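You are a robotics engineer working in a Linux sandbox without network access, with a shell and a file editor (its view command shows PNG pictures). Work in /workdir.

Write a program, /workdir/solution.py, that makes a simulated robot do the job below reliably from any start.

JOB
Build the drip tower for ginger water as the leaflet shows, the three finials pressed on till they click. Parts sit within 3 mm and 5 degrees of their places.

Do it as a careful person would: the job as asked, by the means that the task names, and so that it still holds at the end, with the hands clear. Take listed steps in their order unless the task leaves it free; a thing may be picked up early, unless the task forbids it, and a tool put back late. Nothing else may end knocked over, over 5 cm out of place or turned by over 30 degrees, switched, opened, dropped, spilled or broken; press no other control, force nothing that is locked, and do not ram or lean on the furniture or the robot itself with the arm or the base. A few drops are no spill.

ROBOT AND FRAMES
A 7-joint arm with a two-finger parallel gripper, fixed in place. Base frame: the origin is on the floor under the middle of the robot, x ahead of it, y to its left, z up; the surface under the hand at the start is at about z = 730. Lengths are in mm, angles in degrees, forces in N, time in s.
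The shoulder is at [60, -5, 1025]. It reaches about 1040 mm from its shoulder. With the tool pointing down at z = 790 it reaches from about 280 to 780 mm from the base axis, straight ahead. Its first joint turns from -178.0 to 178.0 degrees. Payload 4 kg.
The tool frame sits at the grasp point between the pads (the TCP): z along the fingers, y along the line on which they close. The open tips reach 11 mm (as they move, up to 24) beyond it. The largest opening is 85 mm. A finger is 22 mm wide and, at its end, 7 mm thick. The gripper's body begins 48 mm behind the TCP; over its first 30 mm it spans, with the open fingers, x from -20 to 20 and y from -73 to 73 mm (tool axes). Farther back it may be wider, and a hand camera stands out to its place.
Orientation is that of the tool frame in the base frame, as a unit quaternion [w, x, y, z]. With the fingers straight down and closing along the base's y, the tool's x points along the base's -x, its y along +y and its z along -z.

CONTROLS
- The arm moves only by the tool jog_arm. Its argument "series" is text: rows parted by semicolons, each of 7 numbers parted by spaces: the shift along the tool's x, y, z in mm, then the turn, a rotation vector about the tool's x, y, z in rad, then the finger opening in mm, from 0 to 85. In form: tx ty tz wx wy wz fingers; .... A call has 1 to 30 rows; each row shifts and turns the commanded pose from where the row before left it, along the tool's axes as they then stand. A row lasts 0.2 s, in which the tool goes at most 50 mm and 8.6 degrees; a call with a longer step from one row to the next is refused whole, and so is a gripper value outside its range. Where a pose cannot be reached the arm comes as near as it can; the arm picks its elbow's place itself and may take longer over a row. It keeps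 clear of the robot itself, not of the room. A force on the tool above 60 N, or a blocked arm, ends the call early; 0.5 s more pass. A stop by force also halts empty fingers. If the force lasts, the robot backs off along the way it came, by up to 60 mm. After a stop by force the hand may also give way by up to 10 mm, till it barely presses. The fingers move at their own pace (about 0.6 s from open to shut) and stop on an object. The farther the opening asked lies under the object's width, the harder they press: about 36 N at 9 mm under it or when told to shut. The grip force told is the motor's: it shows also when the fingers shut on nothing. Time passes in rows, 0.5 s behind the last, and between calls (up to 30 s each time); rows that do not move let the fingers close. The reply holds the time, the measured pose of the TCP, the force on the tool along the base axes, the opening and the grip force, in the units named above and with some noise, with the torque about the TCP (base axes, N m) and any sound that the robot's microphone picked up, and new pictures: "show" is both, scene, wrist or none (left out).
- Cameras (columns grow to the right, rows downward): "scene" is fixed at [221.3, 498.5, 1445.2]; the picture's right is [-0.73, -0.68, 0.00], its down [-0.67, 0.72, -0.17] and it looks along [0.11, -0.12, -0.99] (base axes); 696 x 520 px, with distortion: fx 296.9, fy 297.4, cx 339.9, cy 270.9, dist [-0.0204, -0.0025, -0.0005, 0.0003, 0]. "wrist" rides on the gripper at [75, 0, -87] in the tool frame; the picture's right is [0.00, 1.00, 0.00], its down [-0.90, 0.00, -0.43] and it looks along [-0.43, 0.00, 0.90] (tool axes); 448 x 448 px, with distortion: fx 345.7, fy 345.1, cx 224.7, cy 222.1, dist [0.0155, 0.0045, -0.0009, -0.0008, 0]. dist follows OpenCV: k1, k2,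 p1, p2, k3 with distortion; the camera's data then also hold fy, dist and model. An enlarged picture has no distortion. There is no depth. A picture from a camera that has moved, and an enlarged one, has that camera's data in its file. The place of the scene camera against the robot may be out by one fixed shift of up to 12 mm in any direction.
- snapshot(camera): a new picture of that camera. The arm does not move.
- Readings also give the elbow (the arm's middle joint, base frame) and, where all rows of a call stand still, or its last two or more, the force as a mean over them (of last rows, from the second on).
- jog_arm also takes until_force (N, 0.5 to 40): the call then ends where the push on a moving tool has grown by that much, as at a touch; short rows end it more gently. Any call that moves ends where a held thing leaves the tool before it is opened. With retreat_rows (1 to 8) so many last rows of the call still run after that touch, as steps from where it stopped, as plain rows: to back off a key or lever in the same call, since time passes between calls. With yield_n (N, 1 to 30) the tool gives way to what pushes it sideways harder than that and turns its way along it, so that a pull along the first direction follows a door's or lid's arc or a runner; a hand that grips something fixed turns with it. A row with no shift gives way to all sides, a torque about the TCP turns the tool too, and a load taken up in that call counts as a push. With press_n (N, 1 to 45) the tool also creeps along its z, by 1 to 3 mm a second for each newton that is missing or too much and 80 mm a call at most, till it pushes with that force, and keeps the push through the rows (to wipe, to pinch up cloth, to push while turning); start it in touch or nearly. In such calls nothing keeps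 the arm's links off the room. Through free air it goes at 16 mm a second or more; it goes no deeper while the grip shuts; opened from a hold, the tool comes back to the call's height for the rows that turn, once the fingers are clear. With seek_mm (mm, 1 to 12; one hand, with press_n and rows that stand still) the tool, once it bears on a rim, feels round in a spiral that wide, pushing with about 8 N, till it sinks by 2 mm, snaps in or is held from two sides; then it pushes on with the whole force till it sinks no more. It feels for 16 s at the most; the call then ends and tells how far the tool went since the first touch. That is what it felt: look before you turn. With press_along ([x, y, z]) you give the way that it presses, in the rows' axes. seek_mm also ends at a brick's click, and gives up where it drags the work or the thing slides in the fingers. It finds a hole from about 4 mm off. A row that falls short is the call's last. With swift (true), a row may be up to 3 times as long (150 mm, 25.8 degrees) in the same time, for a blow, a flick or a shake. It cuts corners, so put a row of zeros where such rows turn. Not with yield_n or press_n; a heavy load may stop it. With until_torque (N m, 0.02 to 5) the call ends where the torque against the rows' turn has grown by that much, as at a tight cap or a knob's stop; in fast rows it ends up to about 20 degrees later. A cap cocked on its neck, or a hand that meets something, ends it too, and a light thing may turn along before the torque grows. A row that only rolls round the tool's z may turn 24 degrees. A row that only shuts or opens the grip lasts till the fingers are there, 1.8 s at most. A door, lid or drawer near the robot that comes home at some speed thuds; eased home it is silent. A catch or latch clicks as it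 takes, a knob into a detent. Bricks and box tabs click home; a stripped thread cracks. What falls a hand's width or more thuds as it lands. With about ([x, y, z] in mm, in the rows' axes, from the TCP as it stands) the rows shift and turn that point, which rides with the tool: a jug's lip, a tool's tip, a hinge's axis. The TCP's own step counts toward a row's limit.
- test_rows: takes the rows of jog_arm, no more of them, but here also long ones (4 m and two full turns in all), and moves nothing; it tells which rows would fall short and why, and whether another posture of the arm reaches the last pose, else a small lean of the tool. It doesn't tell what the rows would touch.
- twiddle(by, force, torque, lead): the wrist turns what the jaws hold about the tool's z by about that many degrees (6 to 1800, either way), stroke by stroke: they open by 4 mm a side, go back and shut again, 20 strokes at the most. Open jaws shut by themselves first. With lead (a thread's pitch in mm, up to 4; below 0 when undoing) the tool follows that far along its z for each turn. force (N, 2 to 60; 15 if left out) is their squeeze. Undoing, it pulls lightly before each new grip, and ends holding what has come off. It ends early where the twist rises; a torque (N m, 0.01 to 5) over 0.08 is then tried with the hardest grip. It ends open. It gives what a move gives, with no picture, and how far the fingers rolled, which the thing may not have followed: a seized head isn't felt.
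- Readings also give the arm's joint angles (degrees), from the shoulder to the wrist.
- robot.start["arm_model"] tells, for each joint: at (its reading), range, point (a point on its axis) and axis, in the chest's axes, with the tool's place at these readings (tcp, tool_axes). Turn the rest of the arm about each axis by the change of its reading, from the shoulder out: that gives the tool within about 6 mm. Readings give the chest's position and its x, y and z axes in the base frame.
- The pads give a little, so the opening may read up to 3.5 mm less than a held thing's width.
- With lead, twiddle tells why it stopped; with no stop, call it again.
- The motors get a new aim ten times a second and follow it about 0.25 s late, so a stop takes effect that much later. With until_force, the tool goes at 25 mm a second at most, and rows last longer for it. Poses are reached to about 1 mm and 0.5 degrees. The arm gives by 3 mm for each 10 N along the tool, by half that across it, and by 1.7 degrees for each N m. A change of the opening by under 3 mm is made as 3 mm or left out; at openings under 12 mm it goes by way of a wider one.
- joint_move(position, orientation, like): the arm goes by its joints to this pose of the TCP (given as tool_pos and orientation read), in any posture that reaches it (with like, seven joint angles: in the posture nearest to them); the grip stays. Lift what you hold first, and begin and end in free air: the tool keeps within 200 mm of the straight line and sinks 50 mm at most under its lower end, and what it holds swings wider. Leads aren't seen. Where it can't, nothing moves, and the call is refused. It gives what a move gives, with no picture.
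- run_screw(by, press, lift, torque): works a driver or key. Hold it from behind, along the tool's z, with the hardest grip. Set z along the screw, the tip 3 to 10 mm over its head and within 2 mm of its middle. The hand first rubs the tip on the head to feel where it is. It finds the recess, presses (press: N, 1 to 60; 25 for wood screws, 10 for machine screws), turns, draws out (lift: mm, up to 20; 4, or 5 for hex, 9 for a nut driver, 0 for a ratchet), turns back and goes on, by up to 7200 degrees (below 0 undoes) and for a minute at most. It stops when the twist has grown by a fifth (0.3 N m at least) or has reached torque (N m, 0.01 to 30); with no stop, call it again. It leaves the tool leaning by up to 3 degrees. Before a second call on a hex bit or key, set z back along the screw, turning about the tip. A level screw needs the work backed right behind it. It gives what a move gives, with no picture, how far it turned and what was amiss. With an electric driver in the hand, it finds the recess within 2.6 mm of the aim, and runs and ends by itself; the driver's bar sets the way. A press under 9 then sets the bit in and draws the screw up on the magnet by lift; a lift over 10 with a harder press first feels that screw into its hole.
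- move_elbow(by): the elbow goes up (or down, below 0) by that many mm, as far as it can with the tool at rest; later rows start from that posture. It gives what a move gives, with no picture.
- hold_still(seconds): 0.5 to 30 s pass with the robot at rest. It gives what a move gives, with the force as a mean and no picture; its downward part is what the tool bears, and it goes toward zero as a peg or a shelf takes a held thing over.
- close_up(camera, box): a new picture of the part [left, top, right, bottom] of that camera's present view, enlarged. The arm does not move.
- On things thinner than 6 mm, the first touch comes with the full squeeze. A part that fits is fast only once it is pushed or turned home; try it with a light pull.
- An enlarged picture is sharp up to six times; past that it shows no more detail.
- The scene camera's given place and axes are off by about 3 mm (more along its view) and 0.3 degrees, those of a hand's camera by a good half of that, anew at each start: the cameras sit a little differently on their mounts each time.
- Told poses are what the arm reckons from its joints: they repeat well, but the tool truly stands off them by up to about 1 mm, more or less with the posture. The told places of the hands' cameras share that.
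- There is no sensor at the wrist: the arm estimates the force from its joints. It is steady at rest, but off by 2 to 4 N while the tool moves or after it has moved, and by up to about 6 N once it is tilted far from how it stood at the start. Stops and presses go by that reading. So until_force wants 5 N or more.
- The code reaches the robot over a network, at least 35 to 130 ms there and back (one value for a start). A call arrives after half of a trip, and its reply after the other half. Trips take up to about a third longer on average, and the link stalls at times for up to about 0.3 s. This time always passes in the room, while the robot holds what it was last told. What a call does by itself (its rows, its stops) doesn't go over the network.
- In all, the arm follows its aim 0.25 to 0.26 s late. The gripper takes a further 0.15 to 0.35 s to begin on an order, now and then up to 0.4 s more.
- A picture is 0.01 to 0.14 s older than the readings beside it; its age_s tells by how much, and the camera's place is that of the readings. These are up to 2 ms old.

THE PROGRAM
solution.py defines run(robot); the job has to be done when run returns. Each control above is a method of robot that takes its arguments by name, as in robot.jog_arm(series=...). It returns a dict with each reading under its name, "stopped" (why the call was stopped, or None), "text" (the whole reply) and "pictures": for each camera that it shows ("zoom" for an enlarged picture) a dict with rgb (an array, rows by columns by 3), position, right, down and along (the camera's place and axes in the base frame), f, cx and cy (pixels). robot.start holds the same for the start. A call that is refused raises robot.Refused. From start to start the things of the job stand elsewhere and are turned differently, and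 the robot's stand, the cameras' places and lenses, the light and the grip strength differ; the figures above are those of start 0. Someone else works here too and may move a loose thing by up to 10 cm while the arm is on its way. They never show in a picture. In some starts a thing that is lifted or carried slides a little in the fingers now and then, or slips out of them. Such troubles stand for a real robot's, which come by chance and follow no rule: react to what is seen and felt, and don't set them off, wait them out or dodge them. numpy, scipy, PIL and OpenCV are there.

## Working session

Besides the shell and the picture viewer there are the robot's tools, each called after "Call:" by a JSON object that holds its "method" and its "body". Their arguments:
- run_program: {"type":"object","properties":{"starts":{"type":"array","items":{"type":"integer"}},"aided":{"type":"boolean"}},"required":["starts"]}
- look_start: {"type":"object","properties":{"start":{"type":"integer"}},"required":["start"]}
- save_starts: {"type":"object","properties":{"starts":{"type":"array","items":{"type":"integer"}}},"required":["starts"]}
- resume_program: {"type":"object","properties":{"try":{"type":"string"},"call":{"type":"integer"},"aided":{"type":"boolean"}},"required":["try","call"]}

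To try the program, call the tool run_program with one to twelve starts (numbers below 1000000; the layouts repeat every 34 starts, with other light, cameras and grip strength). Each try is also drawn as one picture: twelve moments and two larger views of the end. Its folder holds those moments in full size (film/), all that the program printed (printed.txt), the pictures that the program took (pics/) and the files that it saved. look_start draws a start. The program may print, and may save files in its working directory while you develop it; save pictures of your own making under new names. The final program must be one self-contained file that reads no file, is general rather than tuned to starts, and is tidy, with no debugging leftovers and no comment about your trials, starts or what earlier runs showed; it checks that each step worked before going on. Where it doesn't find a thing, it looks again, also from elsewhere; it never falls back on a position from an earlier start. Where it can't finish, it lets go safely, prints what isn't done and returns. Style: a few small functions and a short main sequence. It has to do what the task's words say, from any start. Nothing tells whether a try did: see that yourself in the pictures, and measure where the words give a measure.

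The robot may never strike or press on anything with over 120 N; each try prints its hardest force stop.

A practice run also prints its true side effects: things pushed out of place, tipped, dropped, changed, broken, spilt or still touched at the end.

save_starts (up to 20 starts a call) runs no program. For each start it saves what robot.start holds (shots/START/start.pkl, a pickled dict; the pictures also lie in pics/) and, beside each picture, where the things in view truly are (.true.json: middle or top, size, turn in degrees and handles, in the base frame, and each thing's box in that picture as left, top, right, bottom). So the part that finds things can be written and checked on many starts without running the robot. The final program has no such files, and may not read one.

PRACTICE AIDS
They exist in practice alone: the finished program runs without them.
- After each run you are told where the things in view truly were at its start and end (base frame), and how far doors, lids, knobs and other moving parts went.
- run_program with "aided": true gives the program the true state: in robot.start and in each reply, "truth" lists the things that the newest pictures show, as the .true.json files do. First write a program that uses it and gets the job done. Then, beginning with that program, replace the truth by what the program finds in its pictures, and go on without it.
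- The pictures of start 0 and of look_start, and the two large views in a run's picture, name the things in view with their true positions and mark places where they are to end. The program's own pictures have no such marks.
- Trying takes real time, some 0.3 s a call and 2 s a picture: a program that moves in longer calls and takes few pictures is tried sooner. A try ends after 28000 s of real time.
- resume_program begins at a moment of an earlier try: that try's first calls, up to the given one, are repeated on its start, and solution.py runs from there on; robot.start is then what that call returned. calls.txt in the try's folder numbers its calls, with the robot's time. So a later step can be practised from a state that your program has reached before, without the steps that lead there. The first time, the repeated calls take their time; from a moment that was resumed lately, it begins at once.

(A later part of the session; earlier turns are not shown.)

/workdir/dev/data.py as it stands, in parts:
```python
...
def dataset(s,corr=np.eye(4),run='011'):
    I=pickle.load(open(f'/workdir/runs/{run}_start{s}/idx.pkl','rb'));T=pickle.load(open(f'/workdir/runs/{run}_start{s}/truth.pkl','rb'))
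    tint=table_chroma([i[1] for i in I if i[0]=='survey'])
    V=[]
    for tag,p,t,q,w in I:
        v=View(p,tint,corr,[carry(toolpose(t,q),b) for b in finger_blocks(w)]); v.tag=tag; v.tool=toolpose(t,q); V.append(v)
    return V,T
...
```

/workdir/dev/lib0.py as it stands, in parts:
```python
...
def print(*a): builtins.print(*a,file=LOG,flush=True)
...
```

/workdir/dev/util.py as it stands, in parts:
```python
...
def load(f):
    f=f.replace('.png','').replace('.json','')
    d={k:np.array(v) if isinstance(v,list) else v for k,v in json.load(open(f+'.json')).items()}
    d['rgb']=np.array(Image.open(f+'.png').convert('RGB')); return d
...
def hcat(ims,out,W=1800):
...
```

```bash
cd /workdir; ls; ls src dev runs; cat src/a_shapes.py
```

```text
dev
pics
runs
shots
solution.py
src
start0
top.py
v
dev:
col.py
corr0.pkl
corr1.pkl
corr16.pkl
corr19.pkl
corr26.pkl
corr28.pkl
data.py
e1.py
e2.py
e3.py
e4.py
e5.py
e6.py
lib0.py
log.txt
mont.py
t1.py
util.py

runs:
003_start0
004_start0
005_start5
006_start5
007_start5
008_start5
009_start5
010_start5
011_start0
011_start1
011_start16
011_start19
011_start26
011_start28

src:
a_shapes.py
b_vision.py
c_hand.py
"""Builds the drip tower: finds the parts with the hand camera and sets them together in the leaflet's order.

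Lengths are in mm. A pose is a 4 x 4 matrix; a part's z runs up its axis from its lowest point.
"""
import cv2
import numpy as np
from scipy.ndimage import distance_transform_edt, maximum_filter
from scipy.optimize import least_squares
from scipy.spatial import ConvexHull
from scipy.spatial.transform import Rotation

TABLE = 730.0
UP = np.array([0.0, 0.0, 1.0])


class Trouble(Exception):
    """A step that did not work."""


# ---------------------------------------------------------------- poses

def pose(at=(0, 0, 0), turn=np.eye(3)):
    result = np.eye(4)
    result[:3, :3], result[:3, 3] = turn, at
    return result


def spin(axes, *degrees):
    return pose(turn=Rotation.from_euler(axes, degrees[0] if len(axes) == 1 else degrees, degrees=True).as_matrix())


def carry(by, points):
    return np.asarray(points, float) @ by[:3, :3].T + by[:3, 3]


def inverse(of):
    return pose(-of[:3, :3].T @ of[:3, 3], of[:3, :3].T)


def shifted(of, by):
    return pose(of[:3, 3] + by, of[:3, :3])


def twist(six):
    return pose(six[:3], Rotation.from_rotvec(six[3:]).as_matrix())


def unit(vectors):
    return vectors / (np.linalg.norm(vectors, axis=-1, keepdims=True) + 1e-9)


def bearing(vector):
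    return np.degrees(np.arctan2(vector[1], vector[0]))


def slant(of):
    return np.degrees(np.arccos(np.clip(of[2, 2], -1, 1)))


def circle(radius, height, spacing=1.5):
    """Points on a level circle, and its outward directions there."""
    angles = np.linspace(0, 2 * np.pi, max(16, int(2 * np.pi * radius / spacing)), endpoint=False)
    out = np.c_[np.cos(angles), np.sin(angles), 0 * angles]
    return out * radius + height * UP, out


# ---------------------------------------------------------------- shapes

class Round:
    """A turned part, given by its profile of (radius, height) from the foot outwards, up and back to the axis."""
    CELL, MARGIN = 0.25, 30

    def __init__(self, name, colour, profile, rim, grip=None, feet=(TABLE,)):
        self.name, self.colour, self.rim, self.grip, self.feet = name, colour, rim, grip, feet
        self.profile = np.array(profile, float)
        self.radius, self.height = self.profile.max(0)
        self.middle = UP * self.height / 2
        self.reach = np.hypot(self.radius, self.height / 2)
        self.normals = unit(np.diff(self.profile, axis=0)[:, ::-1] * [1, -1])
        size = (np.array([self.height + 2 * self.MARGIN, self.radius + self.MARGIN]) / self.CELL).astype(int)
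        corners = np.round((self.profile + [0, self.MARGIN]) / self.CELL).astype(np.int32)
        solid = cv2.fillPoly(np.zeros(size, np.uint8), [corners], 1)
        self.field = (distance_transform_edt(1 - solid) - distance_transform_edt(solid)) * self.CELL

    def distance(self, points):
        cells = np.stack([points[..., 2] + self.MARGIN, np.hypot(points[..., 0], points[..., 1])], -1) / self.CELL
        kept = np.clip(cells, 0, np.array(self.field.shape) - 1)
        index = (kept + 0.49).astype(int)
        return self.field[index[..., 0], index[..., 1]] + np.linalg.norm(cells - kept, axis=-1) * self.CELL

    def edges(self, eye):
        """Points and directions of the creases and outlines that face the eye."""
        points, directions = [], []
        for (radius, height), before, after in zip(self.profile[1:-1], self.normals[:-1], self.normals[1:]):
            ring, out = circle(radius, height)
            sight = eye - ring
            first, second = (((n[0] * out + n[1] * UP) * sight).sum(1) > 0 for n in (before, after))
            shown = (first != second) | ((before @ after < 0.87) & (first | (self.colour == "glass")))
            points.append(ring[shown])
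            directions.append(np.cross(UP, out[shown]))
        for start, end, (across, upward) in zip(self.profile[:-1], self.profile[1:], self.normals):
            cosine = (across * start[0] - upward * (eye[2] - start[1])) / (across * np.hypot(*eye[:2]) + 1e-9)
            length = np.linalg.norm(end - start)
            if across > 0.1 and abs(cosine) < 0.97 and length > 1.5:
                line = start + np.outer((np.arange(int(length / 1.5)) + 0.5) / int(length / 1.5), end - start)
                for angle in np.arctan2(eye[1], eye[0]) + np.arccos(cosine) * np.array([1, -1]):
                    plane = np.array([[np.cos(angle), np.sin(angle), 0], UP])
                    points.append(line @ plane)
                    directions.append(np.tile((end - start) @ plane / length, (len(line), 1)))
        return np.vstack(points), np.vstack(directions)

    def skin(self, eye):
        """Points that face the eye and show the part's colour."""
        points = [np.zeros((0, 3))]
        for start, end, (across, upward) in zip(self.profile[:-1], self.profile[1:], self.normals):
            count = int(np.linalg.norm(end - start) / 4) + 1
            for radius, height in start + np.outer((np.arange(count) + 0.5) / count, end - start):
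                if radius > min(self.radius * 0.9, self.radius - 7 * (self.radius < 23)) and across > -0.1:
                    ring, out = circle(radius, height, 6)
                    points.append(ring[((across * out + upward * UP) * unit(eye - ring)).sum(1) > 0.4])
        return np.vstack(points)

    def hull(self):
        """Points all over the outside."""
        heights = np.linspace(0, self.height, int(self.height / 10) + 2)
        return np.vstack([circle(self.width_at(height) / 2, height, 12)[0] for height in heights])

    def width_at(self, height):
        row = self.field[int((height + self.MARGIN) / self.CELL)]
        return 2 * self.CELL * np.flatnonzero(row <= 0.3).max()

    def lying(self):
        """The poses in which it can lie on its side on the table, its middle over the origin."""
        outline = np.vstack([self.profile, self.profile * [-1, 1]])
        hull, poses = ConvexHull(outline), []
        for ends, (across, upward, offset) in zip(outline[hull.simplices], hull.equations):
            if across > 0.5 and np.linalg.norm(ends[0] - ends[1]) > max(9, self.height / 6):
                turn = spin("y", np.degrees(np.arctan2(across, -upward)))
                poses.append(shifted(turn, (TABLE - offset) * UP - carry(turn, self.middle) * [1, 1, 0]))
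        return poses


class Plate:
    """A flat part with round corners; holes are (x, y, radius, chamfer), the large one first."""

    def __init__(self, name, colour, size, holes=(), feet=(TABLE,)):
        self.name, self.colour, self.holes, self.feet = name, colour, holes, feet
        self.size, self.height = np.array(size, float), size[2]
        self.middle = UP * self.height / 2
        self.reach = self.radius = np.linalg.norm(self.size) / 2 - 4
        ring, out = circle(12, self.height)
        points, outs = [ring + np.sign(out) * (self.size / 2 - 12)], [out]
        for out in np.array([[1, 0, 0], [0, 1, 0], [-1, 0, 0], [0, -1, 0]]):
            along = np.cross(UP, out)
            half = abs(along) @ self.size / 2 - 13
            points.append(out * self.size / 2 + np.outer(np.arange(-half, half, 2.5), along) + self.height * UP)
            outs.append(np.tile(out, (len(points[-1]), 1)))
        self.outline, self.out = np.vstack(points), np.vstack(outs)

    def distance(self, points):
        beyond = abs(points - self.middle) - self.size / 2
        result = np.linalg.norm(np.maximum(beyond, 0), axis=-1) + np.minimum(beyond.max(-1), 0)
        for x, y, radius, _ in self.holes[:1]:
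            inside = np.maximum(radius - np.hypot(points[..., 0] - x, points[..., 1] - y), 0)
            result = np.where(inside > 0, np.hypot(inside, np.maximum(result, 0)), result)
        return result

    def edges(self, eye):
        facing = (self.out * unit(eye - self.outline)).sum(1) > 0.1
        points, outs = [self.outline, self.outline[facing] - self.height * UP], [self.out, self.out[facing]]
        for x, y, radius, chamfer in self.holes:
            for ring, out in (circle(radius, self.height - chamfer, 1), circle(radius + chamfer, self.height, 2)):
                points.append(ring + [x, y, 0])
                outs.append(out)
        return np.vstack(points), np.cross(UP, np.vstack(outs))

    def skin(self, eye):
        grid = np.stack(np.meshgrid(*(np.linspace(4 - half, half - 4, 9) for half in self.size[:2] / 2), self.height), -1)
        points = grid.reshape(-1, 3)
        for x, y, radius, _ in self.holes:
            points = points[np.hypot(points[:, 0] - x, points[:, 1] - y) > radius + 4]
        return points

    def hull(self):
        return np.vstack([self.outline[::5], self.outline[::5] - self.height * UP])


def basket(name, colour, top):
    return Round(name, colour, [(0, 0), (21.5, 0), (22.5, 1), (22.5, 6), (26.6, 6), (26.6, top - 0.6), (26, top), (24.3, top),
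                                (23.1, top - 1.2), (23.1, top - 8), (0, top - 8)], rim=(26.5, top), grip=(top - 15, top - 8))


AXIS = np.array([0.0, -15.0, 0.0])
POST_PLACES = [AXIS + carry(spin("z", angle), [60, 0, 0]) for angle in (90, 210, 330)]
POST_HOLES = [(x, y, 5.45, 1.1) for x, y, _ in POST_PLACES]
RACK_TOP = TABLE + 34

BASE = Plate("base", "neutral", (156, 140, 22), [(0, -15, 29.8, 1.2)] + POST_HOLES)
DECK = Plate("deck", "wood", (132, 118, 12), [(0, -15, 18, 1.2)] + POST_HOLES, feet=(TABLE, TABLE + 11))
RACK = Plate("rack", "neutral", (217, 139, 34))
LEAFLET = Plate("leaflet", "neutral", (440, 310, 6))
CARAFE = Round("carafe", "glass", [(0, 0), (29, 0), (29, 45), (27, 62), (25.2, 62), (27, 45), (27, 4), (0, 4)],
               rim=(26.6, 62), grip=(30, 42))
PALE_POST = Round("pale post", "wood", [(0, 0), (4, 0), (5, 1), (5, 14), (9, 14), (9, 99), (5, 99), (5, 122), (4, 123), (0, 123)],
                  rim=(9, 99), grip=(72, 85), feet=(RACK_TOP - 14,))
DARK_POST = Round("dark post", "wood", [(0, 0), (9, 0), (9, 120), (5, 120), (5, 143), (4, 144), (0, 144)],
                  rim=(9, 120), grip=(93, 106), feet=(RACK_TOP - 22,))
FUNNEL = Round("funnel", "neutral", [(0, 0), (4, 0), (17.4, 18), (17.4, 28), (26.6, 28), (26.6, 55.4), (26, 56), (24.3, 56),
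                                     (23.1, 54.8), (23.1, 32), (0, 32)], rim=(26.5, 56), grip=(34, 44), feet=(TABLE, RACK_TOP - 28))
FILTER = Round("filter disc", "neutral", [(0, 0), (22, 0), (22, 2.5), (6.3, 2.5), (6.3, 16), (5.3, 17), (0, 17)],
               rim=(22, 2.5), grip=(5, 9))
GINGER = basket("ginger basket", "magenta", 34)
CUMIN = basket("cumin basket", "green", 26)
LEMON = basket("lemon peel basket", "gold", 26)
FINIAL = Round("finial", "gold", [(0, 0), (10.3, 0), (10.3, 16), (9.5, 18.3), (7.3, 20.2), (4, 21.5), (0, 22)],
               rim=(10.3, 16), grip=(4, 10))
VALVE = Round("valve", "gold", [(0, 0), (2.5, 0), (17.4, 18.5), (17.4, 28), (20.3, 28), (20.3, 47.4), (19.7, 48), (11.6, 48),
                                (10.3, 46.7), (10.3, 34), (0, 34)], rim=(20.2, 48), grip=(31, 39), feet=(TABLE, RACK_TOP - 28))
TANK = Round("tank", "glass", [(0, 0), (9.7, 0), (9.7, 12), (23, 12), (29, 18), (29, 74), (25.8, 74), (25.8, 18), (0, 18)],
             rim=(29, 74), grip=(44, 56))
LID = Round("lid", "wood", [(0, 0), (24, 0), (25, 1), (25, 6), (29, 6), (29, 12), (8, 12), (10.7, 25), (8, 28), (0, 28)],
            rim=(29, 12), grip=(15, 22))
RING = Round("ring", "neutral", [(0, 0), (29, 0), (29, 18), (11.5, 18), (10.3, 16.8), (10.3, 1), (0, 1)], rim=(29, 18))


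class Thing:
    """A shape at a pose."""

    def __init__(self, shape, at):
        self.shape, self.pose = shape, at

    @property
    def middle(self):
        return carry(self.pose, self.shape.middle)

    def distance(self, points):
        return self.shape.distance(carry(inverse(self.pose), points))
```

```bash
cd /workdir; cat src/b_vision.py src/c_hand.py; cat dev/lib0.py dev/data.py dev/t1.py dev/util.py dev/mont.py
```

```text
# ---------------------------------------------------------------- pictures

NEUTRAL = np.array([0.18, -0.14])  # log of red / green and of blue / green of a grey thing, less the table's
HUES = {"table": (142, 40, 0.11), "gold": (-84, 19, 0.25), "wood": (-56, 19, 0.2), "magenta": (20, 40, 0.3), "green": (-140, 35, 0.3)}


def chroma_of(log_rgb):
    return log_rgb[..., [0, 2]] - log_rgb[..., [1]]


def table_chroma(pictures):
    """The table's colour in this light: it is the bluest large thing in view."""
    pixels = np.log(np.vstack([cv2.blur(p["rgb"], (3, 3))[::4, ::4].reshape(-1, 3) for p in pictures]) + 10.0)
    pixels = pixels[pixels[:, 1] > np.log(70)]
    blueness = pixels[:, 2] - pixels[:, 0]
    return np.median(chroma_of(pixels[blueness > np.percentile(blueness, 88) - 0.15]), axis=0)


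def sample(image, pixels):
    flat = pixels.reshape(-1, 2).astype(np.float32)
    padded = np.pad(flat, ((0, -len(flat) % 512), (0, 0))).reshape(-1, 512, 2)
    values = cv2.remap(image, padded, None, cv2.INTER_LINEAR)
    return values.reshape(-1, *image.shape[2:])[:len(flat)].reshape(*pixels.shape[:-1], *image.shape[2:])


class View:
    """A picture freed of distortion, with its camera's pose and the pixels that the fingers leave free."""

    def __init__(self, picture, tint, correction, fingers):
        self.lens = np.array([[picture["f"], 0, picture["cx"]], [0, picture.get("fy", picture["f"]), picture["cy"]], [0, 0, 1]])
        rgb = picture["rgb"].astype(np.float32)
        if "dist" in picture:
            maps = cv2.initUndistortRectifyMap(self.lens, np.array(picture["dist"]), None, self.lens, rgb.shape[1::-1], cv2.CV_32F)
            rgb = np.maximum(cv2.remap(rgb, *maps, cv2.INTER_CUBIC, borderMode=cv2.BORDER_REPLICATE), 0)
        self.rgb, self.tint, self.cache = rgb, tint, {}
        axes = Rotation.from_matrix(np.c_[picture["right"], picture["down"], picture["along"]]).as_matrix()
        self.told = pose(picture["position"], axes)
        self.camera = self.told @ correction
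        self.free = np.pad(np.ones(np.array(rgb.shape[:2]) - 8, np.float32), 4)
        for corners in fingers:
            cv2.fillConvexPoly(self.free, cv2.convexHull(np.clip(self.project(corners), -5000, 5000).astype(np.int32)), 0)

    @property
    def eye(self):
        return self.camera[:3, 3]

    def project(self, points):
        seen = carry(inverse(self.camera), points) @ self.lens.T
        return seen[..., :2] / np.maximum(seen[..., 2:], 5)

    def pixel_size(self, point):
        return max(carry(inverse(self.camera), point)[2], 20) / self.lens[0, 0]

    def blurred(self, blur):
        return np.log(cv2.GaussianBlur(self.rgb, (0, 0), blur) + 10)

    def gradients(self, blur):
        """The colour's slopes along columns and rows, in units of the picture's grain."""
        if ("slope", blur) not in self.cache:
            image = np.sqrt(cv2.GaussianBlur(self.rgb, (0, 0), blur) + 25)
            slopes = [cv2.Sobel(image, cv2.CV_32F, *order) for order in ((1, 0), (0, 1))]
            grain = np.percentile(np.sqrt((slopes[0] ** 2 + slopes[1] ** 2).sum(2))[self.rgb.max(2) > 50], 35) + 0.02
            self.cache["slope", blur] = [slope / grain for slope in slopes]
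        return self.cache["slope", blur]

    def edge_ways(self, blur):
        """Cosine and sine of twice each pixel's edge angle, fading where there is no edge."""
        if ("way", blur) not in self.cache:
            x, y = self.gradients(blur)
            xx, yy, xy = (x * x).sum(2), (y * y).sum(2), (x * y).sum(2)
            self.cache["way", blur] = np.dstack([xx - yy, 2 * xy]) * (self.free / (xx + yy + 9))[..., None]
        return self.cache["way", blur]

    def colour(self, name):
        """How much each pixel is of this colour, from 0 to 1."""
        if name not in self.cache:
            image = self.blurred(0.7)
            u, v = np.moveaxis(chroma_of(image) - self.tint - NEUTRAL, -1, 0)
            if name == "neutral":
                match = np.clip((0.13 - np.hypot(u, v)) / 0.05, 0, 1) * (image[..., 1] > np.log(45))
            elif name == "glass":
                match = np.clip((0.32 - np.hypot(u + 0.08, v - 0.05)) / 0.1, 0, 1)
            else:
                hue, spread, least = HUES[name]
                off = abs((np.degrees(np.arctan2(v, u)) - hue + 180) % 360 - 180)
                match = np.clip((spread - off) / 6 + 0.5, 0, 1) * np.clip(np.hypot(u, v) / least * 2 - 1, 0, 1)
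            self.cache[name] = (match * self.free).astype(np.float32)
        return self.cache[name]


# ---------------------------------------------------------------- fitting a shape to pictures

RAY_STEPS = np.geomspace(2, 220, 45)


def in_sight(view, points, blockers):
    shown = sample(view.free, view.project(points)) > 0.99
    rays = points[:, None] + unit(view.eye - points)[:, None] * RAY_STEPS[:, None]
    for thing in blockers:
        if thing.shape.colour != "glass":
            shown &= thing.distance(rays).min(1) > -0.5
    return shown


def outline(view, thing, others=()):
    """The thing's visible edge points, in its own frame, with their directions."""
    points, directions = thing.shape.edges(carry(inverse(thing.pose), view.eye))
    shown = in_sight(view, carry(thing.pose, points), [thing, *others])
    return points[shown], directions[shown]


def across_edges(view, at, points, directions):
    pixels = view.project(carry(at, points))
    return pixels, unit(view.project(carry(at, points + 0.2 * directions)) - pixels)[:, ::-1] * [1, -1]


def nearest_edges(view, pixels, normals, reach):
    """For each pixel, the offset along its normal to the likeliest edge within reach, and that edge's weight."""
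    steps = np.linspace(-1, 1, 2 * int(min(reach * 2.5 + 2, 30)) + 1) * (reach * 2.5 + 1)
    spots = pixels[:, None] + normals[:, None] * steps[:, None]
    x, y = (sample(slope, spots) for slope in view.gradients(0.9))
    nx, ny = normals[:, :1, None], normals[:, 1:, None]
    over, along = ((x * nx + y * ny) ** 2).sum(2), ((x * ny - y * nx) ** 2).sum(2)
    before, peak, after = np.sqrt(over[:, :-2]), np.sqrt(over[:, 1:-1]), np.sqrt(over[:, 2:])
    offsets = steps[1:-1] + (steps[1] - steps[0]) * (after - before) / (2 * np.maximum(2 * peak - before - after, 1e-6))
    clearness = np.maximum((over - 2 * along) / (over + 6), 0)[:, 1:-1] * (peak > before) * (peak >= after)
    weights = clearness * np.exp(-0.5 * (offsets / reach) ** 2)
    rows, best = np.arange(len(pixels)), (weights * peak ** 0.4).argmax(1)
    return np.where(weights[rows, best] > 0, offsets[rows, best], 0), weights[rows, best]


def refine(views, thing, freedom, others=(), axes=np.eye(3), reach=2.0):
    """Draws the thing's edges onto the pictures'. freedom: how far it may shift (mm) and turn (degrees) along the axes.

    Returns the new pose and the share of its edges that the pictures bear out.
    """
    scale = np.r_[freedom[:3], np.radians(freedom[3:])]
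    pivot, change, support = pose(thing.middle, axes), np.zeros(6), 0.0

    def moved(by):
        return pivot @ twist(by * scale) @ inverse(pivot) @ thing.pose

    for step, narrowing in enumerate((1, 1, 0.6, 0.4, 0.25, 0.15, 0.1, 0.1)):
        at = moved(change)
        if step in (0, 3):
            outlines = [(view, *outline(view, Thing(thing.shape, at), others)) for view in views]
        nudged = [moved(change + 0.01 * row) for row in np.eye(6)]
        matrix, vector, found = np.eye(6), -change, []
        for view, points, directions in outlines:
            if len(points) < 8:
                continue
            size = view.pixel_size(thing.middle)
            spread = max(reach * narrowing / size, 0.35 / size, 0.9)
            pixels, normals = across_edges(view, at, points, directions)
            offsets, weights = nearest_edges(view, pixels, normals, spread)
            slopes = np.stack([((view.project(carry(other, points)) - pixels) * normals).sum(1) / 0.01 for other in nudged], 1)
            weighted = slopes.T * weights / (2 * spread) ** 2
            matrix, vector = matrix + weighted @ slopes, vector + weighted @ offsets
            found.append(weights)
        if not found:
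            return thing.pose, 0.0
        change = change + np.linalg.solve(matrix, vector)
        support = np.concatenate(found).sum() / max(sum(map(len, found)), 30)
    return moved(change), support


def slide(views, thing, span, others=(), axes=np.eye(3)[:2]):
    """Tries the thing at every shift within span along two axes; returns the best pose and how well its edges agree there."""
    step = max(0.6, 1.1 * min(view.pixel_size(thing.middle) for view in views))
    line = np.arange(-int(span / step), int(span / step) + 1) * step
    shifts = np.stack(np.meshgrid(line, line), -1).reshape(-1, 2) @ axes
    total, count = np.zeros(len(shifts)), 0
    for view in views:
        points, directions = outline(view, thing, others)
        thinning = len(points) // 150 + 1
        pixels, normals = across_edges(view, thing.pose, points[::thinning], directions[::thinning])
        if len(pixels):
            blur = 1.0 if view.pixel_size(thing.middle) > 0.33 else 2.0
            moved = view.project(carry(thing.pose, points[::thinning])[:, None] + shifts)
            ways = sample(view.edge_ways(blur), moved)
            doubled = np.c_[normals[:, 0] ** 2 - normals[:, 1] ** 2, 2 * normals[:, 0] * normals[:, 1]]
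            total, count = total + np.einsum("psc,pc->s", ways, doubled), count + len(pixels)
    return shifted(thing.pose, shifts[total.argmax()]), total.max() / max(count, 30)


def colour_share(views, thing, others=()):
    shares = []
    for view in views:
        points = carry(thing.pose, thing.shape.skin(carry(inverse(thing.pose), view.eye)))
        points = points[in_sight(view, points, [thing, *others])] if len(points) else points
        shares += list(sample(view.colour(thing.shape.colour), view.project(points))) if len(points) else []
    return np.mean(shares) if shares else 0.0


# ---------------------------------------------------------------- the hand's shape

def tip_reach(opening):
    """How far the finger tips stand beyond the tool's point at this opening."""
    return np.sqrt(57.0 ** 2 - (opening / 2 - 6.5) ** 2) - 33.0


def finger_blocks(opening):
    """The corners of the blocks that make up the fingers, a little oversize, in the tool's frame."""
    half, tip = opening / 2 - 0.7, tip_reach(opening) + 1
    blocks = []
    for side in (1, -1):
        pad = [(half, tip), (half + 9, tip), (half + 16, tip - 8), (half + 16, tip - 42), (half, tip - 42)]
        links = [(half, tip - 38), (half + 32, tip - 42), (74, -70), (6, -60)]
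        blocks += [np.array([(x, side * y, z) for y, z in shape for x in (-wide, wide)]) for shape, wide in ((pad, 12.5), (links, 20))]
    return blocks
import numpy as np, cv2, pickle
from scipy.spatial.transform import Rotation as Rot
def q2R(q): return Rot.from_quat([q[1],q[2],q[3],q[0]]).as_matrix()
def R2q(R):
    x,y,z,w=Rot.from_matrix(R).as_quat(); return [w,x,y,z]
def tool(heading,lean=0):
    # heading: direction (deg) in which the camera looks / the fingers lean
    return (Rot.from_euler('z',heading,degrees=True)*Rot.from_euler('y',180-lean,degrees=True)).as_matrix()
class A:
    def __init__(s,robot):
        s.r=robot; s.last=robot.start; s.w=85
    @property
    def p(s): return np.array(s.last['tool_pos'])
    @property
    def R(s): return q2R(s.last['orientation'])
    def rows(s,p,R,w,step=45,n=None):
        p0,R0=s.p,s.R
        rv=Rot.from_matrix(R0.T@R).as_rotvec(); d=np.asarray(p)-p0
        n=n or int(max(1,np.ceil(np.linalg.norm(d)/step),np.ceil(np.linalg.norm(rv)/0.14)))
        out=[]
        for i in range(n):
            Ri=R0@Rot.from_rotvec(rv*i/n).as_matrix()
            out.append([*(Ri.T@d/n),*(rv/n),w])
        return out
    def jog(s,rows,**k):
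        s.last=s.r.jog_arm(series=';'.join(' '.join('%.4f'%v for v in r) for r in rows),**k); return s.last
    def go(s,p,R=None,w=None,step=45,**k):
        if w is not None: s.w=w
        rows=s.rows(p,s.R if R is None else R,s.w,step)
        for i in range(0,len(rows),30): s.jog(rows[i:i+30],**k)
        print('go',np.round(p,1),'err',np.round(s.p-p,2),s.last['joint angles'],s.last['contact_force'],s.last['stopped'],s.last['time'])
        return s.last
    def zoom(s,X,half,cam='wrist',pic=None):
        if cam=='wrist':
            c=s.R.T@(np.asarray(X)-s.p)-[75,0,-87]
            z=c@[-.431,0,.902];u=224.7+345.7*c[1]/z;v=222.1+345.7*(c@[-.902,0,-.431])/z;h=half*345.7/z
        else:
            P=s.r.start['pictures']['scene'];c=np.asarray(X)-P['position'];z=c@P['along']
            u=P['cx']+P['f']*(c@P['right'])/z;v=P['cy']+P['f']*(c@P['down'])/z;h=half*P['f']/z
        return s.r.close_up(camera=cam,box=[int(u-h),int(v-h),int(u+h),int(v+h)])
    def view(s,X,dist,heading,lean=0):
        R=tool(heading,lean)
        cam=np.asarray(X)-R@np.array([-.431,0,.902])*dist
        s.go(cam-R@[75,0,-87],R)
import builtins
LOG=open('log.txt','w')
def print(*a): builtins.print(*a,file=LOG,flush=True)
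def jm(a,p,R):
    try:
        a.last=a.r.joint_move(position=list(map(float,p)),orientation=R2q(R))
        print('jm',np.round(p,1),'err',np.round(a.p-p,2),a.last['joint angles'],a.last['stopped'],a.last['time']); return True
    except a.r.Refused as e:
        print('refused',p,e); return False
def jview(a,X,dist,heading,lean,half,name=''):
    R=tool(heading,lean)
    cam=np.asarray(X)-R@np.array([-.431,0,.902])*dist
    p=cam-R@[75,0,-87]
    if jm(a,[p[0],p[1],max(p[2],1000)],R):
        a.go(p,R); a.zoom(X,half); print('ZOOM',name)
        a.go([p[0],p[1],max(p[2],1000)],R)
SH=np.array([60,0,1025.]);L1,L2,L3=420.8,314.4,309.4
def ik(p,R):
    d=p-L3*R[:,2]-SH; D=np.linalg.norm(d)
    j1=np.arctan2(d[1],d[0]); j4=np.pi-np.arccos((L1**2+L2**2-D**2)/(2*L1*L2)); j2=np.arccos(d[2]/D)-np.arccos((L1**2+D**2-L2**2)/(2*L1*D))
    F=Rot.from_euler('ZY',[j1,j2+j4]).as_matrix()
    a,b,c=Rot.from_matrix(F.T@R@np.diag([-1,-1,1])).as_euler('ZYZ')
    return np.degrees([j1,j2,0,j4,-a,b,-c])
def jl(a,p,R):
    q=ik(np.asarray(p,float),R)
    try:
        a.last=a.r.joint_move(position=list(map(float,p)),orientation=R2q(R),like=list(q))
        print('jl',np.round(p,1),'err',np.round(a.p-p,2),np.round(np.array(a.last['joint angles'])-q,1),np.round(q),a.last['stopped'],a.last['time']); return True
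    except a.r.Refused as e:
        print('refused',p,q,e); return False
def survey(a):
    az=np.arange(-60,91,25)
    for r,z,seq in((470,1080,az[::-1]),(690,1080,az)):
        for h in seq:
            if jl(a,[r*np.cos(np.radians(h)),r*np.sin(np.radians(h)),z],tool(h+180,-25.5)):
                a.r.snapshot(camera='wrist')
import sys,pickle,glob,time
sys.path.insert(0,'/workdir/dev')
for f in sorted(glob.glob('/workdir/src/*.py')): exec(compile(open(f).read(),f,'exec'))
from PIL import Image
from util import hcat
def toolpose(t,q): return pose(t,Rotation.from_quat([*q[1:],q[0]]).as_matrix())
def dataset(s,corr=np.eye(4),run='011'):
    I=pickle.load(open(f'/workdir/runs/{run}_start{s}/idx.pkl','rb'));T=pickle.load(open(f'/workdir/runs/{run}_start{s}/truth.pkl','rb'))
    tint=table_chroma([i[1] for i in I if i[0]=='survey'])
    V=[]
    for tag,p,t,q,w in I:
        v=View(p,tint,corr,[carry(toolpose(t,q),b) for b in finger_blocks(w)]); v.tag=tag; v.tool=toolpose(t,q); V.append(v)
    return V,T
def draw(v,things,k=1,others=(),crop=None,size=None):
    im=cv2.resize((v.rgb*(0.5+0.5*v.free[...,None])).clip(0,255).astype('u1'),None,fx=k,fy=k,interpolation=cv2.INTER_CUBIC)
    for t in things:
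        P,_=outline(v,t,others)
        for x,y in (v.project(carry(t.pose,P))+.5)*k-.5: 
            if 0<=x<im.shape[1]-1 and 0<=y<im.shape[0]-1: im[int(y+.5),int(x+.5)]=(255,0,0) if t.shape.colour not in('magenta','wood') else (0,255,0)
    im=Image.fromarray(im)
    if crop:
        c=v.project(things[0].middle)*k; h=crop/v.pixel_size(things[0].middle)*k; im=im.crop([int(a) for a in (c[0]-h,c[1]-h,c[0]+h,c[1]+h)])
    if size: im=im.resize((size,size),Image.LANCZOS)
    return im
from data import *
np.set_printoptions(precision=2,suppress=True,linewidth=170)
print([round(tip_reach(w),1) for w in (85,53,20,0)])
for s in (0,1,16,19,26,28):
    V,T=dataset(s); b=T[0]
    B=[v for v in V if v.tag=='base']; fits=[]
    t0=time.time()
    for v in B:
        th=Thing(BASE,pose([*b['centre'][:2],730])@spin('z',b['yaw']))
        th.pose,sc=slide([v],th,8)
        th.pose,su=refine([v],th,[5,5,5,1,1,2]); fits.append(th.pose)
    anchors=np.vstack([BASE.outline[::25]])
    for mode in ('cam','tool'):
        told=[v.told if mode=='cam' else v.tool@inverse(B[0].tool)@B[0].told for v in B]
        rel=[inverse(v.told)@f for v,f in zip(B,fits)]
        def res(x):
            C=twist(x[:6]*[1,1,1,.01,.01,.01]); P=pose([x[6],x[7],730])@spin('z',x[8])
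            return np.r_[np.concatenate([(carry(t@C@r,anchors)-carry(P,anchors)).ravel() for t,r in zip(told,rel)])/np.sqrt(len(anchors))/.3,x[:3]/2,x[3:6]/.3]
        r=least_squares(res,np.r_[np.zeros(6),b['centre'][:2],b['yaw']])
        C=twist(r.x[:6]*[1,1,1,.01,.01,.01])
        print(s,mode,r.x,b['centre'][:2],b['yaw'],'cost %.1f'%r.cost,'sup %.2f %.2f'%(su,sc),round(time.time()-t0,1))
        if mode=='cam': print('   ',*[carry(t@C@q,[0,0,22])-[r.x[6],r.x[7],752] for t,q in zip(told,rel)]); pickle.dump(C,open(f'corr{s}.pkl','wb'))
import json,glob,numpy as np,cv2
from PIL import Image,ImageDraw
def load(f):
    f=f.replace('.png','').replace('.json','')
    d={k:np.array(v) if isinstance(v,list) else v for k,v in json.load(open(f+'.json')).items()}
    d['rgb']=np.array(Image.open(f+'.png').convert('RGB')); return d
def proj(p,X):
    d=np.asarray(X,float)-p['position']
    z=d@p['along'];x=d@p['right']/z;y=d@p['down']/z
    if 'dist' in p:
        k1,k2,p1,p2,k3=p['dist'];r=x*x+y*y;f=1+k1*r+k2*r*r+k3*r**3
        x,y=x*f+2*p1*x*y+p2*(r+2*x*x),y*f+p1*(r+2*y*y)+2*p2*x*y
    return np.stack([x*p['f']+p['cx'],y*p.get('fy',p['f'])+p['cy']],-1)
def plane(p,O,u,v,ur,vr,s,grid=10,gain=1.0):
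    i,j=np.meshgrid(np.arange(int((ur[1]-ur[0])*s)),np.arange(int((vr[1]-vr[0])*s)))
    X=np.array(O)+(ur[0]+i/s)[...,None]*u+(vr[1]-j/s)[...,None]*v
    im=cv2.remap(p['rgb'],proj(p,X).astype('f4'),None,cv2.INTER_CUBIC)
    im=Image.fromarray((255*(im/255.)**(1/gain)).astype('u1')); D=ImageDraw.Draw(im,'RGBA')
    for a in range(int(np.ceil(ur[0]/grid))*grid,int(ur[1]),grid):
        D.line([(a-ur[0])*s,0,(a-ur[0])*s,im.height],fill=(255,255,255,60)); D.text(((a-ur[0])*s+2,0),str(a),fill='red')
    for a in range(int(np.ceil(vr[0]/grid))*grid,int(vr[1]),grid):
        D.line([0,(vr[1]-a)*s,im.width,(vr[1]-a)*s],fill=(255,255,255,60)); D.text((0,(vr[1]-a)*s-10),str(a),fill='red')
    return im
def side(p,O,ur,vr,s,**k):
    d=np.array(O)-p['position']; u=np.array([d[1],-d[0],0]); u/=np.linalg.norm(u)
    return plane(p,O,u,np.array([0,0,1.]),ur,vr,s,**k)
def hcat(ims,out,W=1800):
    x=y=h=0;pos=[]
    for i in ims:
        if x+i.width>W: x=0;y+=h;h=0
        pos.append((x,y));x+=i.width+4;h=max(h,i.height+4)
    m=Image.new('RGB',(max(p[0]+i.width for p,i in zip(pos,ims)),y+h))
    for p,i in zip(pos,ims): m.paste(i,p)
    m.save(out)
import sys
from PIL import Image,ImageDraw
def mont(files,out,cols=3,size=448):
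    rows=(len(files)+cols-1)//cols
    m=Image.new('RGB',(cols*size,rows*size))
    for k,f in enumerate(files):
        i=Image.open(f).convert('RGB'); s=size/max(i.size); i=i.resize((int(i.width*s),int(i.height*s)),Image.LANCZOS)
        ImageDraw.Draw(i).text((3,3),f.split('/')[-1][:-4],fill='red',font_size=13)
        m.paste(i,((k%cols)*size,(k//cols)*size))
    m.save(out)
if __name__=='__main__':
    mont(sys.argv[4:],sys.argv[1],int(sys.argv[2]),int(sys.argv[3]))
```

```bash
cd /workdir; cat dev/e6.py; ls runs/011_start19 runs/011_start19/pics | head -70; cat runs/011_start19/calls.txt | head -30; python3 -c "
import pickle
T=pickle.load(open('runs/011_start19/truth.pkl','rb'))
for t in T: print(t)
S=pickle.load(open('shots/19/start.pkl','rb'))
for k,v in S.items():
    if k!='pictures': print(k,v)
"
```

```text
def run(robot):
    a=A(robot)
    T=robot.start['truth']; builtins.open('truth.pkl','wb').write(pickle.dumps(T))
    IDX=[]
    def keep(tag,r): IDX.append((tag,{k:v for k,v in list(r['pictures'].values())[0].items()},a.last['tool_pos'],a.last['orientation'],a.last['width']))
    for r,seq in ((400,np.linspace(66,-54,6)),(680,np.linspace(-50,76,7))):
        for h in seq:
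            if jl(a,[r*np.cos(np.radians(h)),r*np.sin(np.radians(h)),1070],tool(h+180,-25.5)):
                keep('survey',a.r.snapshot(camera='wrist'))
    B=np.array([t for t in T if t['name']=='tower base'][0]['centre'])+[0,0,11]
    hd=np.degrees(np.arctan2(B[1],B[0]-60)); ln=5 if np.hypot(*B[:2])<680 else 25
    for dh,dl,turns in ((0,0,(-120,0,120)),(0,15,(60,-60))):
        R0=tool(hd+180+dh,-ln-dl)
        for t in turns:
            if jl(a,B-R0[:,2]*190,R0@Rot.from_euler('z',t,degrees=True).as_matrix()):
                keep('base',a.zoom(B,105))
    seen=set()
    for t in T:
        n=t['name']
        if n in ('tower base','cumin basket') or (n in seen and n!='tower deck'): continue
        seen.add(n)
        X=np.array(t['centre']); hd=np.degrees(np.arctan2(X[1],X[0]-60)); rr=np.hypot(*X[:2])
        ln=0 if rr<690 else 20 if rr<800 else 35
        R=tool(hd+180,-ln); p=X-R[:,2]*(170 if ln==0 else 200)
        if jl(a,[p[0],p[1],990],R):
            a.go(p,R); keep(n,a.zoom(X,95 if 'deck' in n else 50)); a.go([p[0],p[1],990],R)
    pickle.dump(IDX,builtins.open('idx.pkl','wb'))
runs/011_start19:
calls.txt
film
film.png
idx.pkl
log.txt
pics
printed.txt
solution.py
truth.pkl

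runs/011_start19/pics:
000_scene.json
000_scene.png
000_wrist.json
000_wrist.png
003_wrist.json
003_wrist.png
005_wrist.json
005_wrist.png
007_wrist.json
007_wrist.png
010_wrist.json
010_wrist.png
014_wrist.json
014_wrist.png
017_wrist.json
017_wrist.png
019_wrist.json
019_wrist.png
021_wrist.json
021_wrist.png
024_wrist.json
024_wrist.png
026_wrist.json
026_wrist.png
028_wrist.json
028_wrist.png
031_zoom.json
031_zoom.png
034_zoom.json
034_zoom.png
037_zoom.json
037_zoom.png
039_zoom.json
039_zoom.png
042_zoom.json
042_zoom.png
045_zoom.json
045_zoom.png
050_zoom.json
050_zoom.png
055_zoom.json
055_zoom.png
060_zoom.json
060_zoom.png
064_zoom.json
064_zoom.png
069_zoom.json
069_zoom.png
074_zoom.json
074_zoom.png
078_zoom.json
078_zoom.png
083_zoom.json
083_zoom.png
088_zoom.json
088_zoom.png
1 7.0 s joint_move
2 7.0 s snapshot
3 8.9 s joint_move
4 9.0 s snapshot
5 11.0 s joint_move
6 11.0 s snapshot
7 13.1 s joint_move
8 13.2 s snapshot
9 16.3 s joint_move
10 16.4 s snapshot
11 18.3 s joint_move
12 18.3 s snapshot
13 20.1 s joint_move
14 20.2 s snapshot
15 22.1 s joint_move
16 22.2 s snapshot
17 24.1 s joint_move
18 24.1 s snapshot
19 26.6 s joint_move
20 26.7 s snapshot
21 28.4 s joint_move
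22 28.5 s snapshot
23 36.4 s joint_move
24 36.4 s close_up
25 43.2 s joint_move
26 43.2 s close_up
27 50.0 s joint_move
28 50.0 s close_up
29 53.8 s joint_move
30 53.8 s close_up
{'name': 'tower base', 'centre': [579.0, 224.0, 741.0], 'size': [156.0, 140.0, 22.0], 'yaw': 132.0, 'tilt': 0, 'foot_top_z': [730.0, 752.0]}
{'name': 'pale post', 'centre': [296.0, 373.0, 811.0], 'size': [18.0, 18.0, 123.0], 'yaw': -45.0, 'tilt': 0, 'foot_top_z': [750.0, 873.0]}
{'name': 'dark post', 'centre': [339.0, 417.0, 814.0], 'size': [18.0, 18.0, 144.0], 'yaw': -45.0, 'tilt': 0, 'foot_top_z': [742.0, 886.0]}
{'name': 'pale post', 'centre': [331.0, 338.0, 811.0], 'size': [18.0, 18.0, 123.0], 'yaw': -45.0, 'tilt': 0, 'foot_top_z': [750.0, 873.0]}
{'name': 'dark post', 'centre': [375.0, 382.0, 814.0], 'size': [18.0, 18.0, 144.0], 'yaw': -45.0, 'tilt': 0, 'foot_top_z': [742.0, 886.0]}
{'name': 'pale post', 'centre': [366.0, 303.0, 811.0], 'size': [18.0, 18.0, 123.0], 'yaw': -45.0, 'tilt': 0, 'foot_top_z': [750.0, 873.0]}
{'name': 'dark post', 'centre': [410.0, 346.0, 814.0], 'size': [18.0, 18.0, 144.0], 'yaw': -45.0, 'tilt': 0, 'foot_top_z': [742.0, 886.0]}
{'name': 'tower deck', 'centre': [295.0, 587.0, 736.0], 'size': [132.0, 118.0, 12.0], 'yaw': 145.0, 'tilt': 0, 'foot_top_z': [730.0, 742.0]}
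{'name': 'tower deck', 'centre': [630.0, 399.0, 744.0], 'size': [132.0, 118.0, 12.0], 'yaw': -46.0, 'tilt': 7, 'foot_top_z': [730.0, 757.0]}
{'name': 'ginger basket', 'centre': [725.0, 284.0, 747.0], 'size': [53.0, 53.0, 34.0], 'yaw': -153.0, 'tilt': 0, 'foot_top_z': [730.0, 764.0]}
{'name': 'cumin basket', 'centre': [824.0, 218.0, 743.0], 'size': [53.0, 53.0, 26.0], 'yaw': -103.0, 'tilt': 0, 'foot_top_z': [730.0, 756.0]}
{'name': 'lemon peel basket', 'centre': [848.0, -8.0, 743.0], 'size': [53.0, 53.0, 26.0], 'yaw': 141.0, 'tilt': 0, 'foot_top_z': [730.0, 756.0]}
{'name': 'carafe', 'centre': [690.0, 107.0, 761.0], 'size': [58.0, 58.0, 62.0], 'yaw': -110.0, 'tilt': 0, 'foot_top_z': [730.0, 792.0]}
{'name': 'drip funnel', 'centre': [424.0, 187.0, 751.0], 'size': [53.0, 53.0, 56.0], 'yaw': 1.0, 'tilt': 51, 'foot_top_z': [704.0, 797.0]}
{'name': 'filter disc', 'centre': [875.0, 109.0, 738.0], 'size': [44.0, 44.0, 17.0], 'yaw': -94.0, 'tilt': 0, 'foot_top_z': [730.0, 747.0]}
{'name': 'drip valve', 'centre': [266.0, 307.0, 749.0], 'size': [41.0, 41.0, 48.0], 'yaw': -28.0, 'tilt': 72, 'foot_top_z': [713.0, 784.0]}
stopped None
text time: 0.0
tool_pos: [494.6, -226.8, 1059.9]
orientation: [0.002, -0.001, 1.0, -0.001]
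contact_force: [0.0, 0.0, 0.0]
ft_torque: [0.0, 0.0, 0.0]
width: 85.2
gripper_force: 0.3
joint angles: [-6.8, 26.7, 34.9, 72.9, -15.0, 84.7, -139.8]
elbow: [250.0, -28.8, 1399.0]
chest position: [0.1, 0.1, 1024.8]
chest axes: [[1.0, 0.0, 0.0], [0.0, 1.0, 0.0], [0.0, 0.0, 1.0]]
time 0.0
tool_pos [494.6, -226.8, 1059.9]
orientation [0.002, -0.001, 1.0, -0.001]
contact_force [0.0, 0.0, 0.0]
ft_torque [0.0, 0.0, 0.0]
width 85.2
gripper_force 0.3
joint angles [-6.8, 26.7, 34.9, 72.9, -15.0, 84.7, -139.8]
elbow [250.0, -28.8, 1399.0]
chest position [0.1, 0.1, 1024.8]
chest axes [[1.0, 0.0, 0.0], [0.0, 1.0, 0.0], [0.0, 0.0, 1.0]]
arm_model {'at': [-6.85, 26.7, 34.88, 72.87, -14.98, 84.7, -139.81], 'range': [[-175.0, 175.0], [-126.0, 126.0], [-175.0, 175.0], [2.0, 145.0], [-175.0, 175.0], [-117.0, 117.0], [-175.0, 175.0]], 'point': [[60.0, 0.0, -128.4], [59.4, -5.3, 0.0], [152.5, -22.9, 187.9], [250.2, -29.4, 374.3], [412.8, -158.4, 354.1], [493.6, -226.2, 344.6], [494.2, -226.4, 177.2]], 'axis': [[0.0, 0.0, 1.0], [0.1192, 0.9929, 0.0], [-0.4461, 0.0536, -0.8934], [0.6051, 0.7536, -0.257], [-0.7616, 0.6419, 0.0891], [0.6445, 0.7646, 0.0005], [-0.0029, 0.0018, 1.0]], 'slides': [False, False, False, False, False, False, False], 'tcp': [494.6, -226.7, 35.1], 'tool_axes': [[-1.0, -0.0011, -0.0029], [-0.0011, 1.0, -0.0018], [0.0029, -0.0018, -1.0]]}
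```

```bash
cd /workdir; rm -f v/a.png; cat > dev/t2.py <<'E'
from data import *
s=int(sys.argv[1])
V,T=dataset(s)
S=[v for v in V if v.tag=='survey']
hcat([Image.fromarray(v.rgb.clip(0,255).astype('u1')) for v in S],'/workdir/v/a.png',1820)
E
cd dev; python3 t2.py 19
```

```text
(no output)
```

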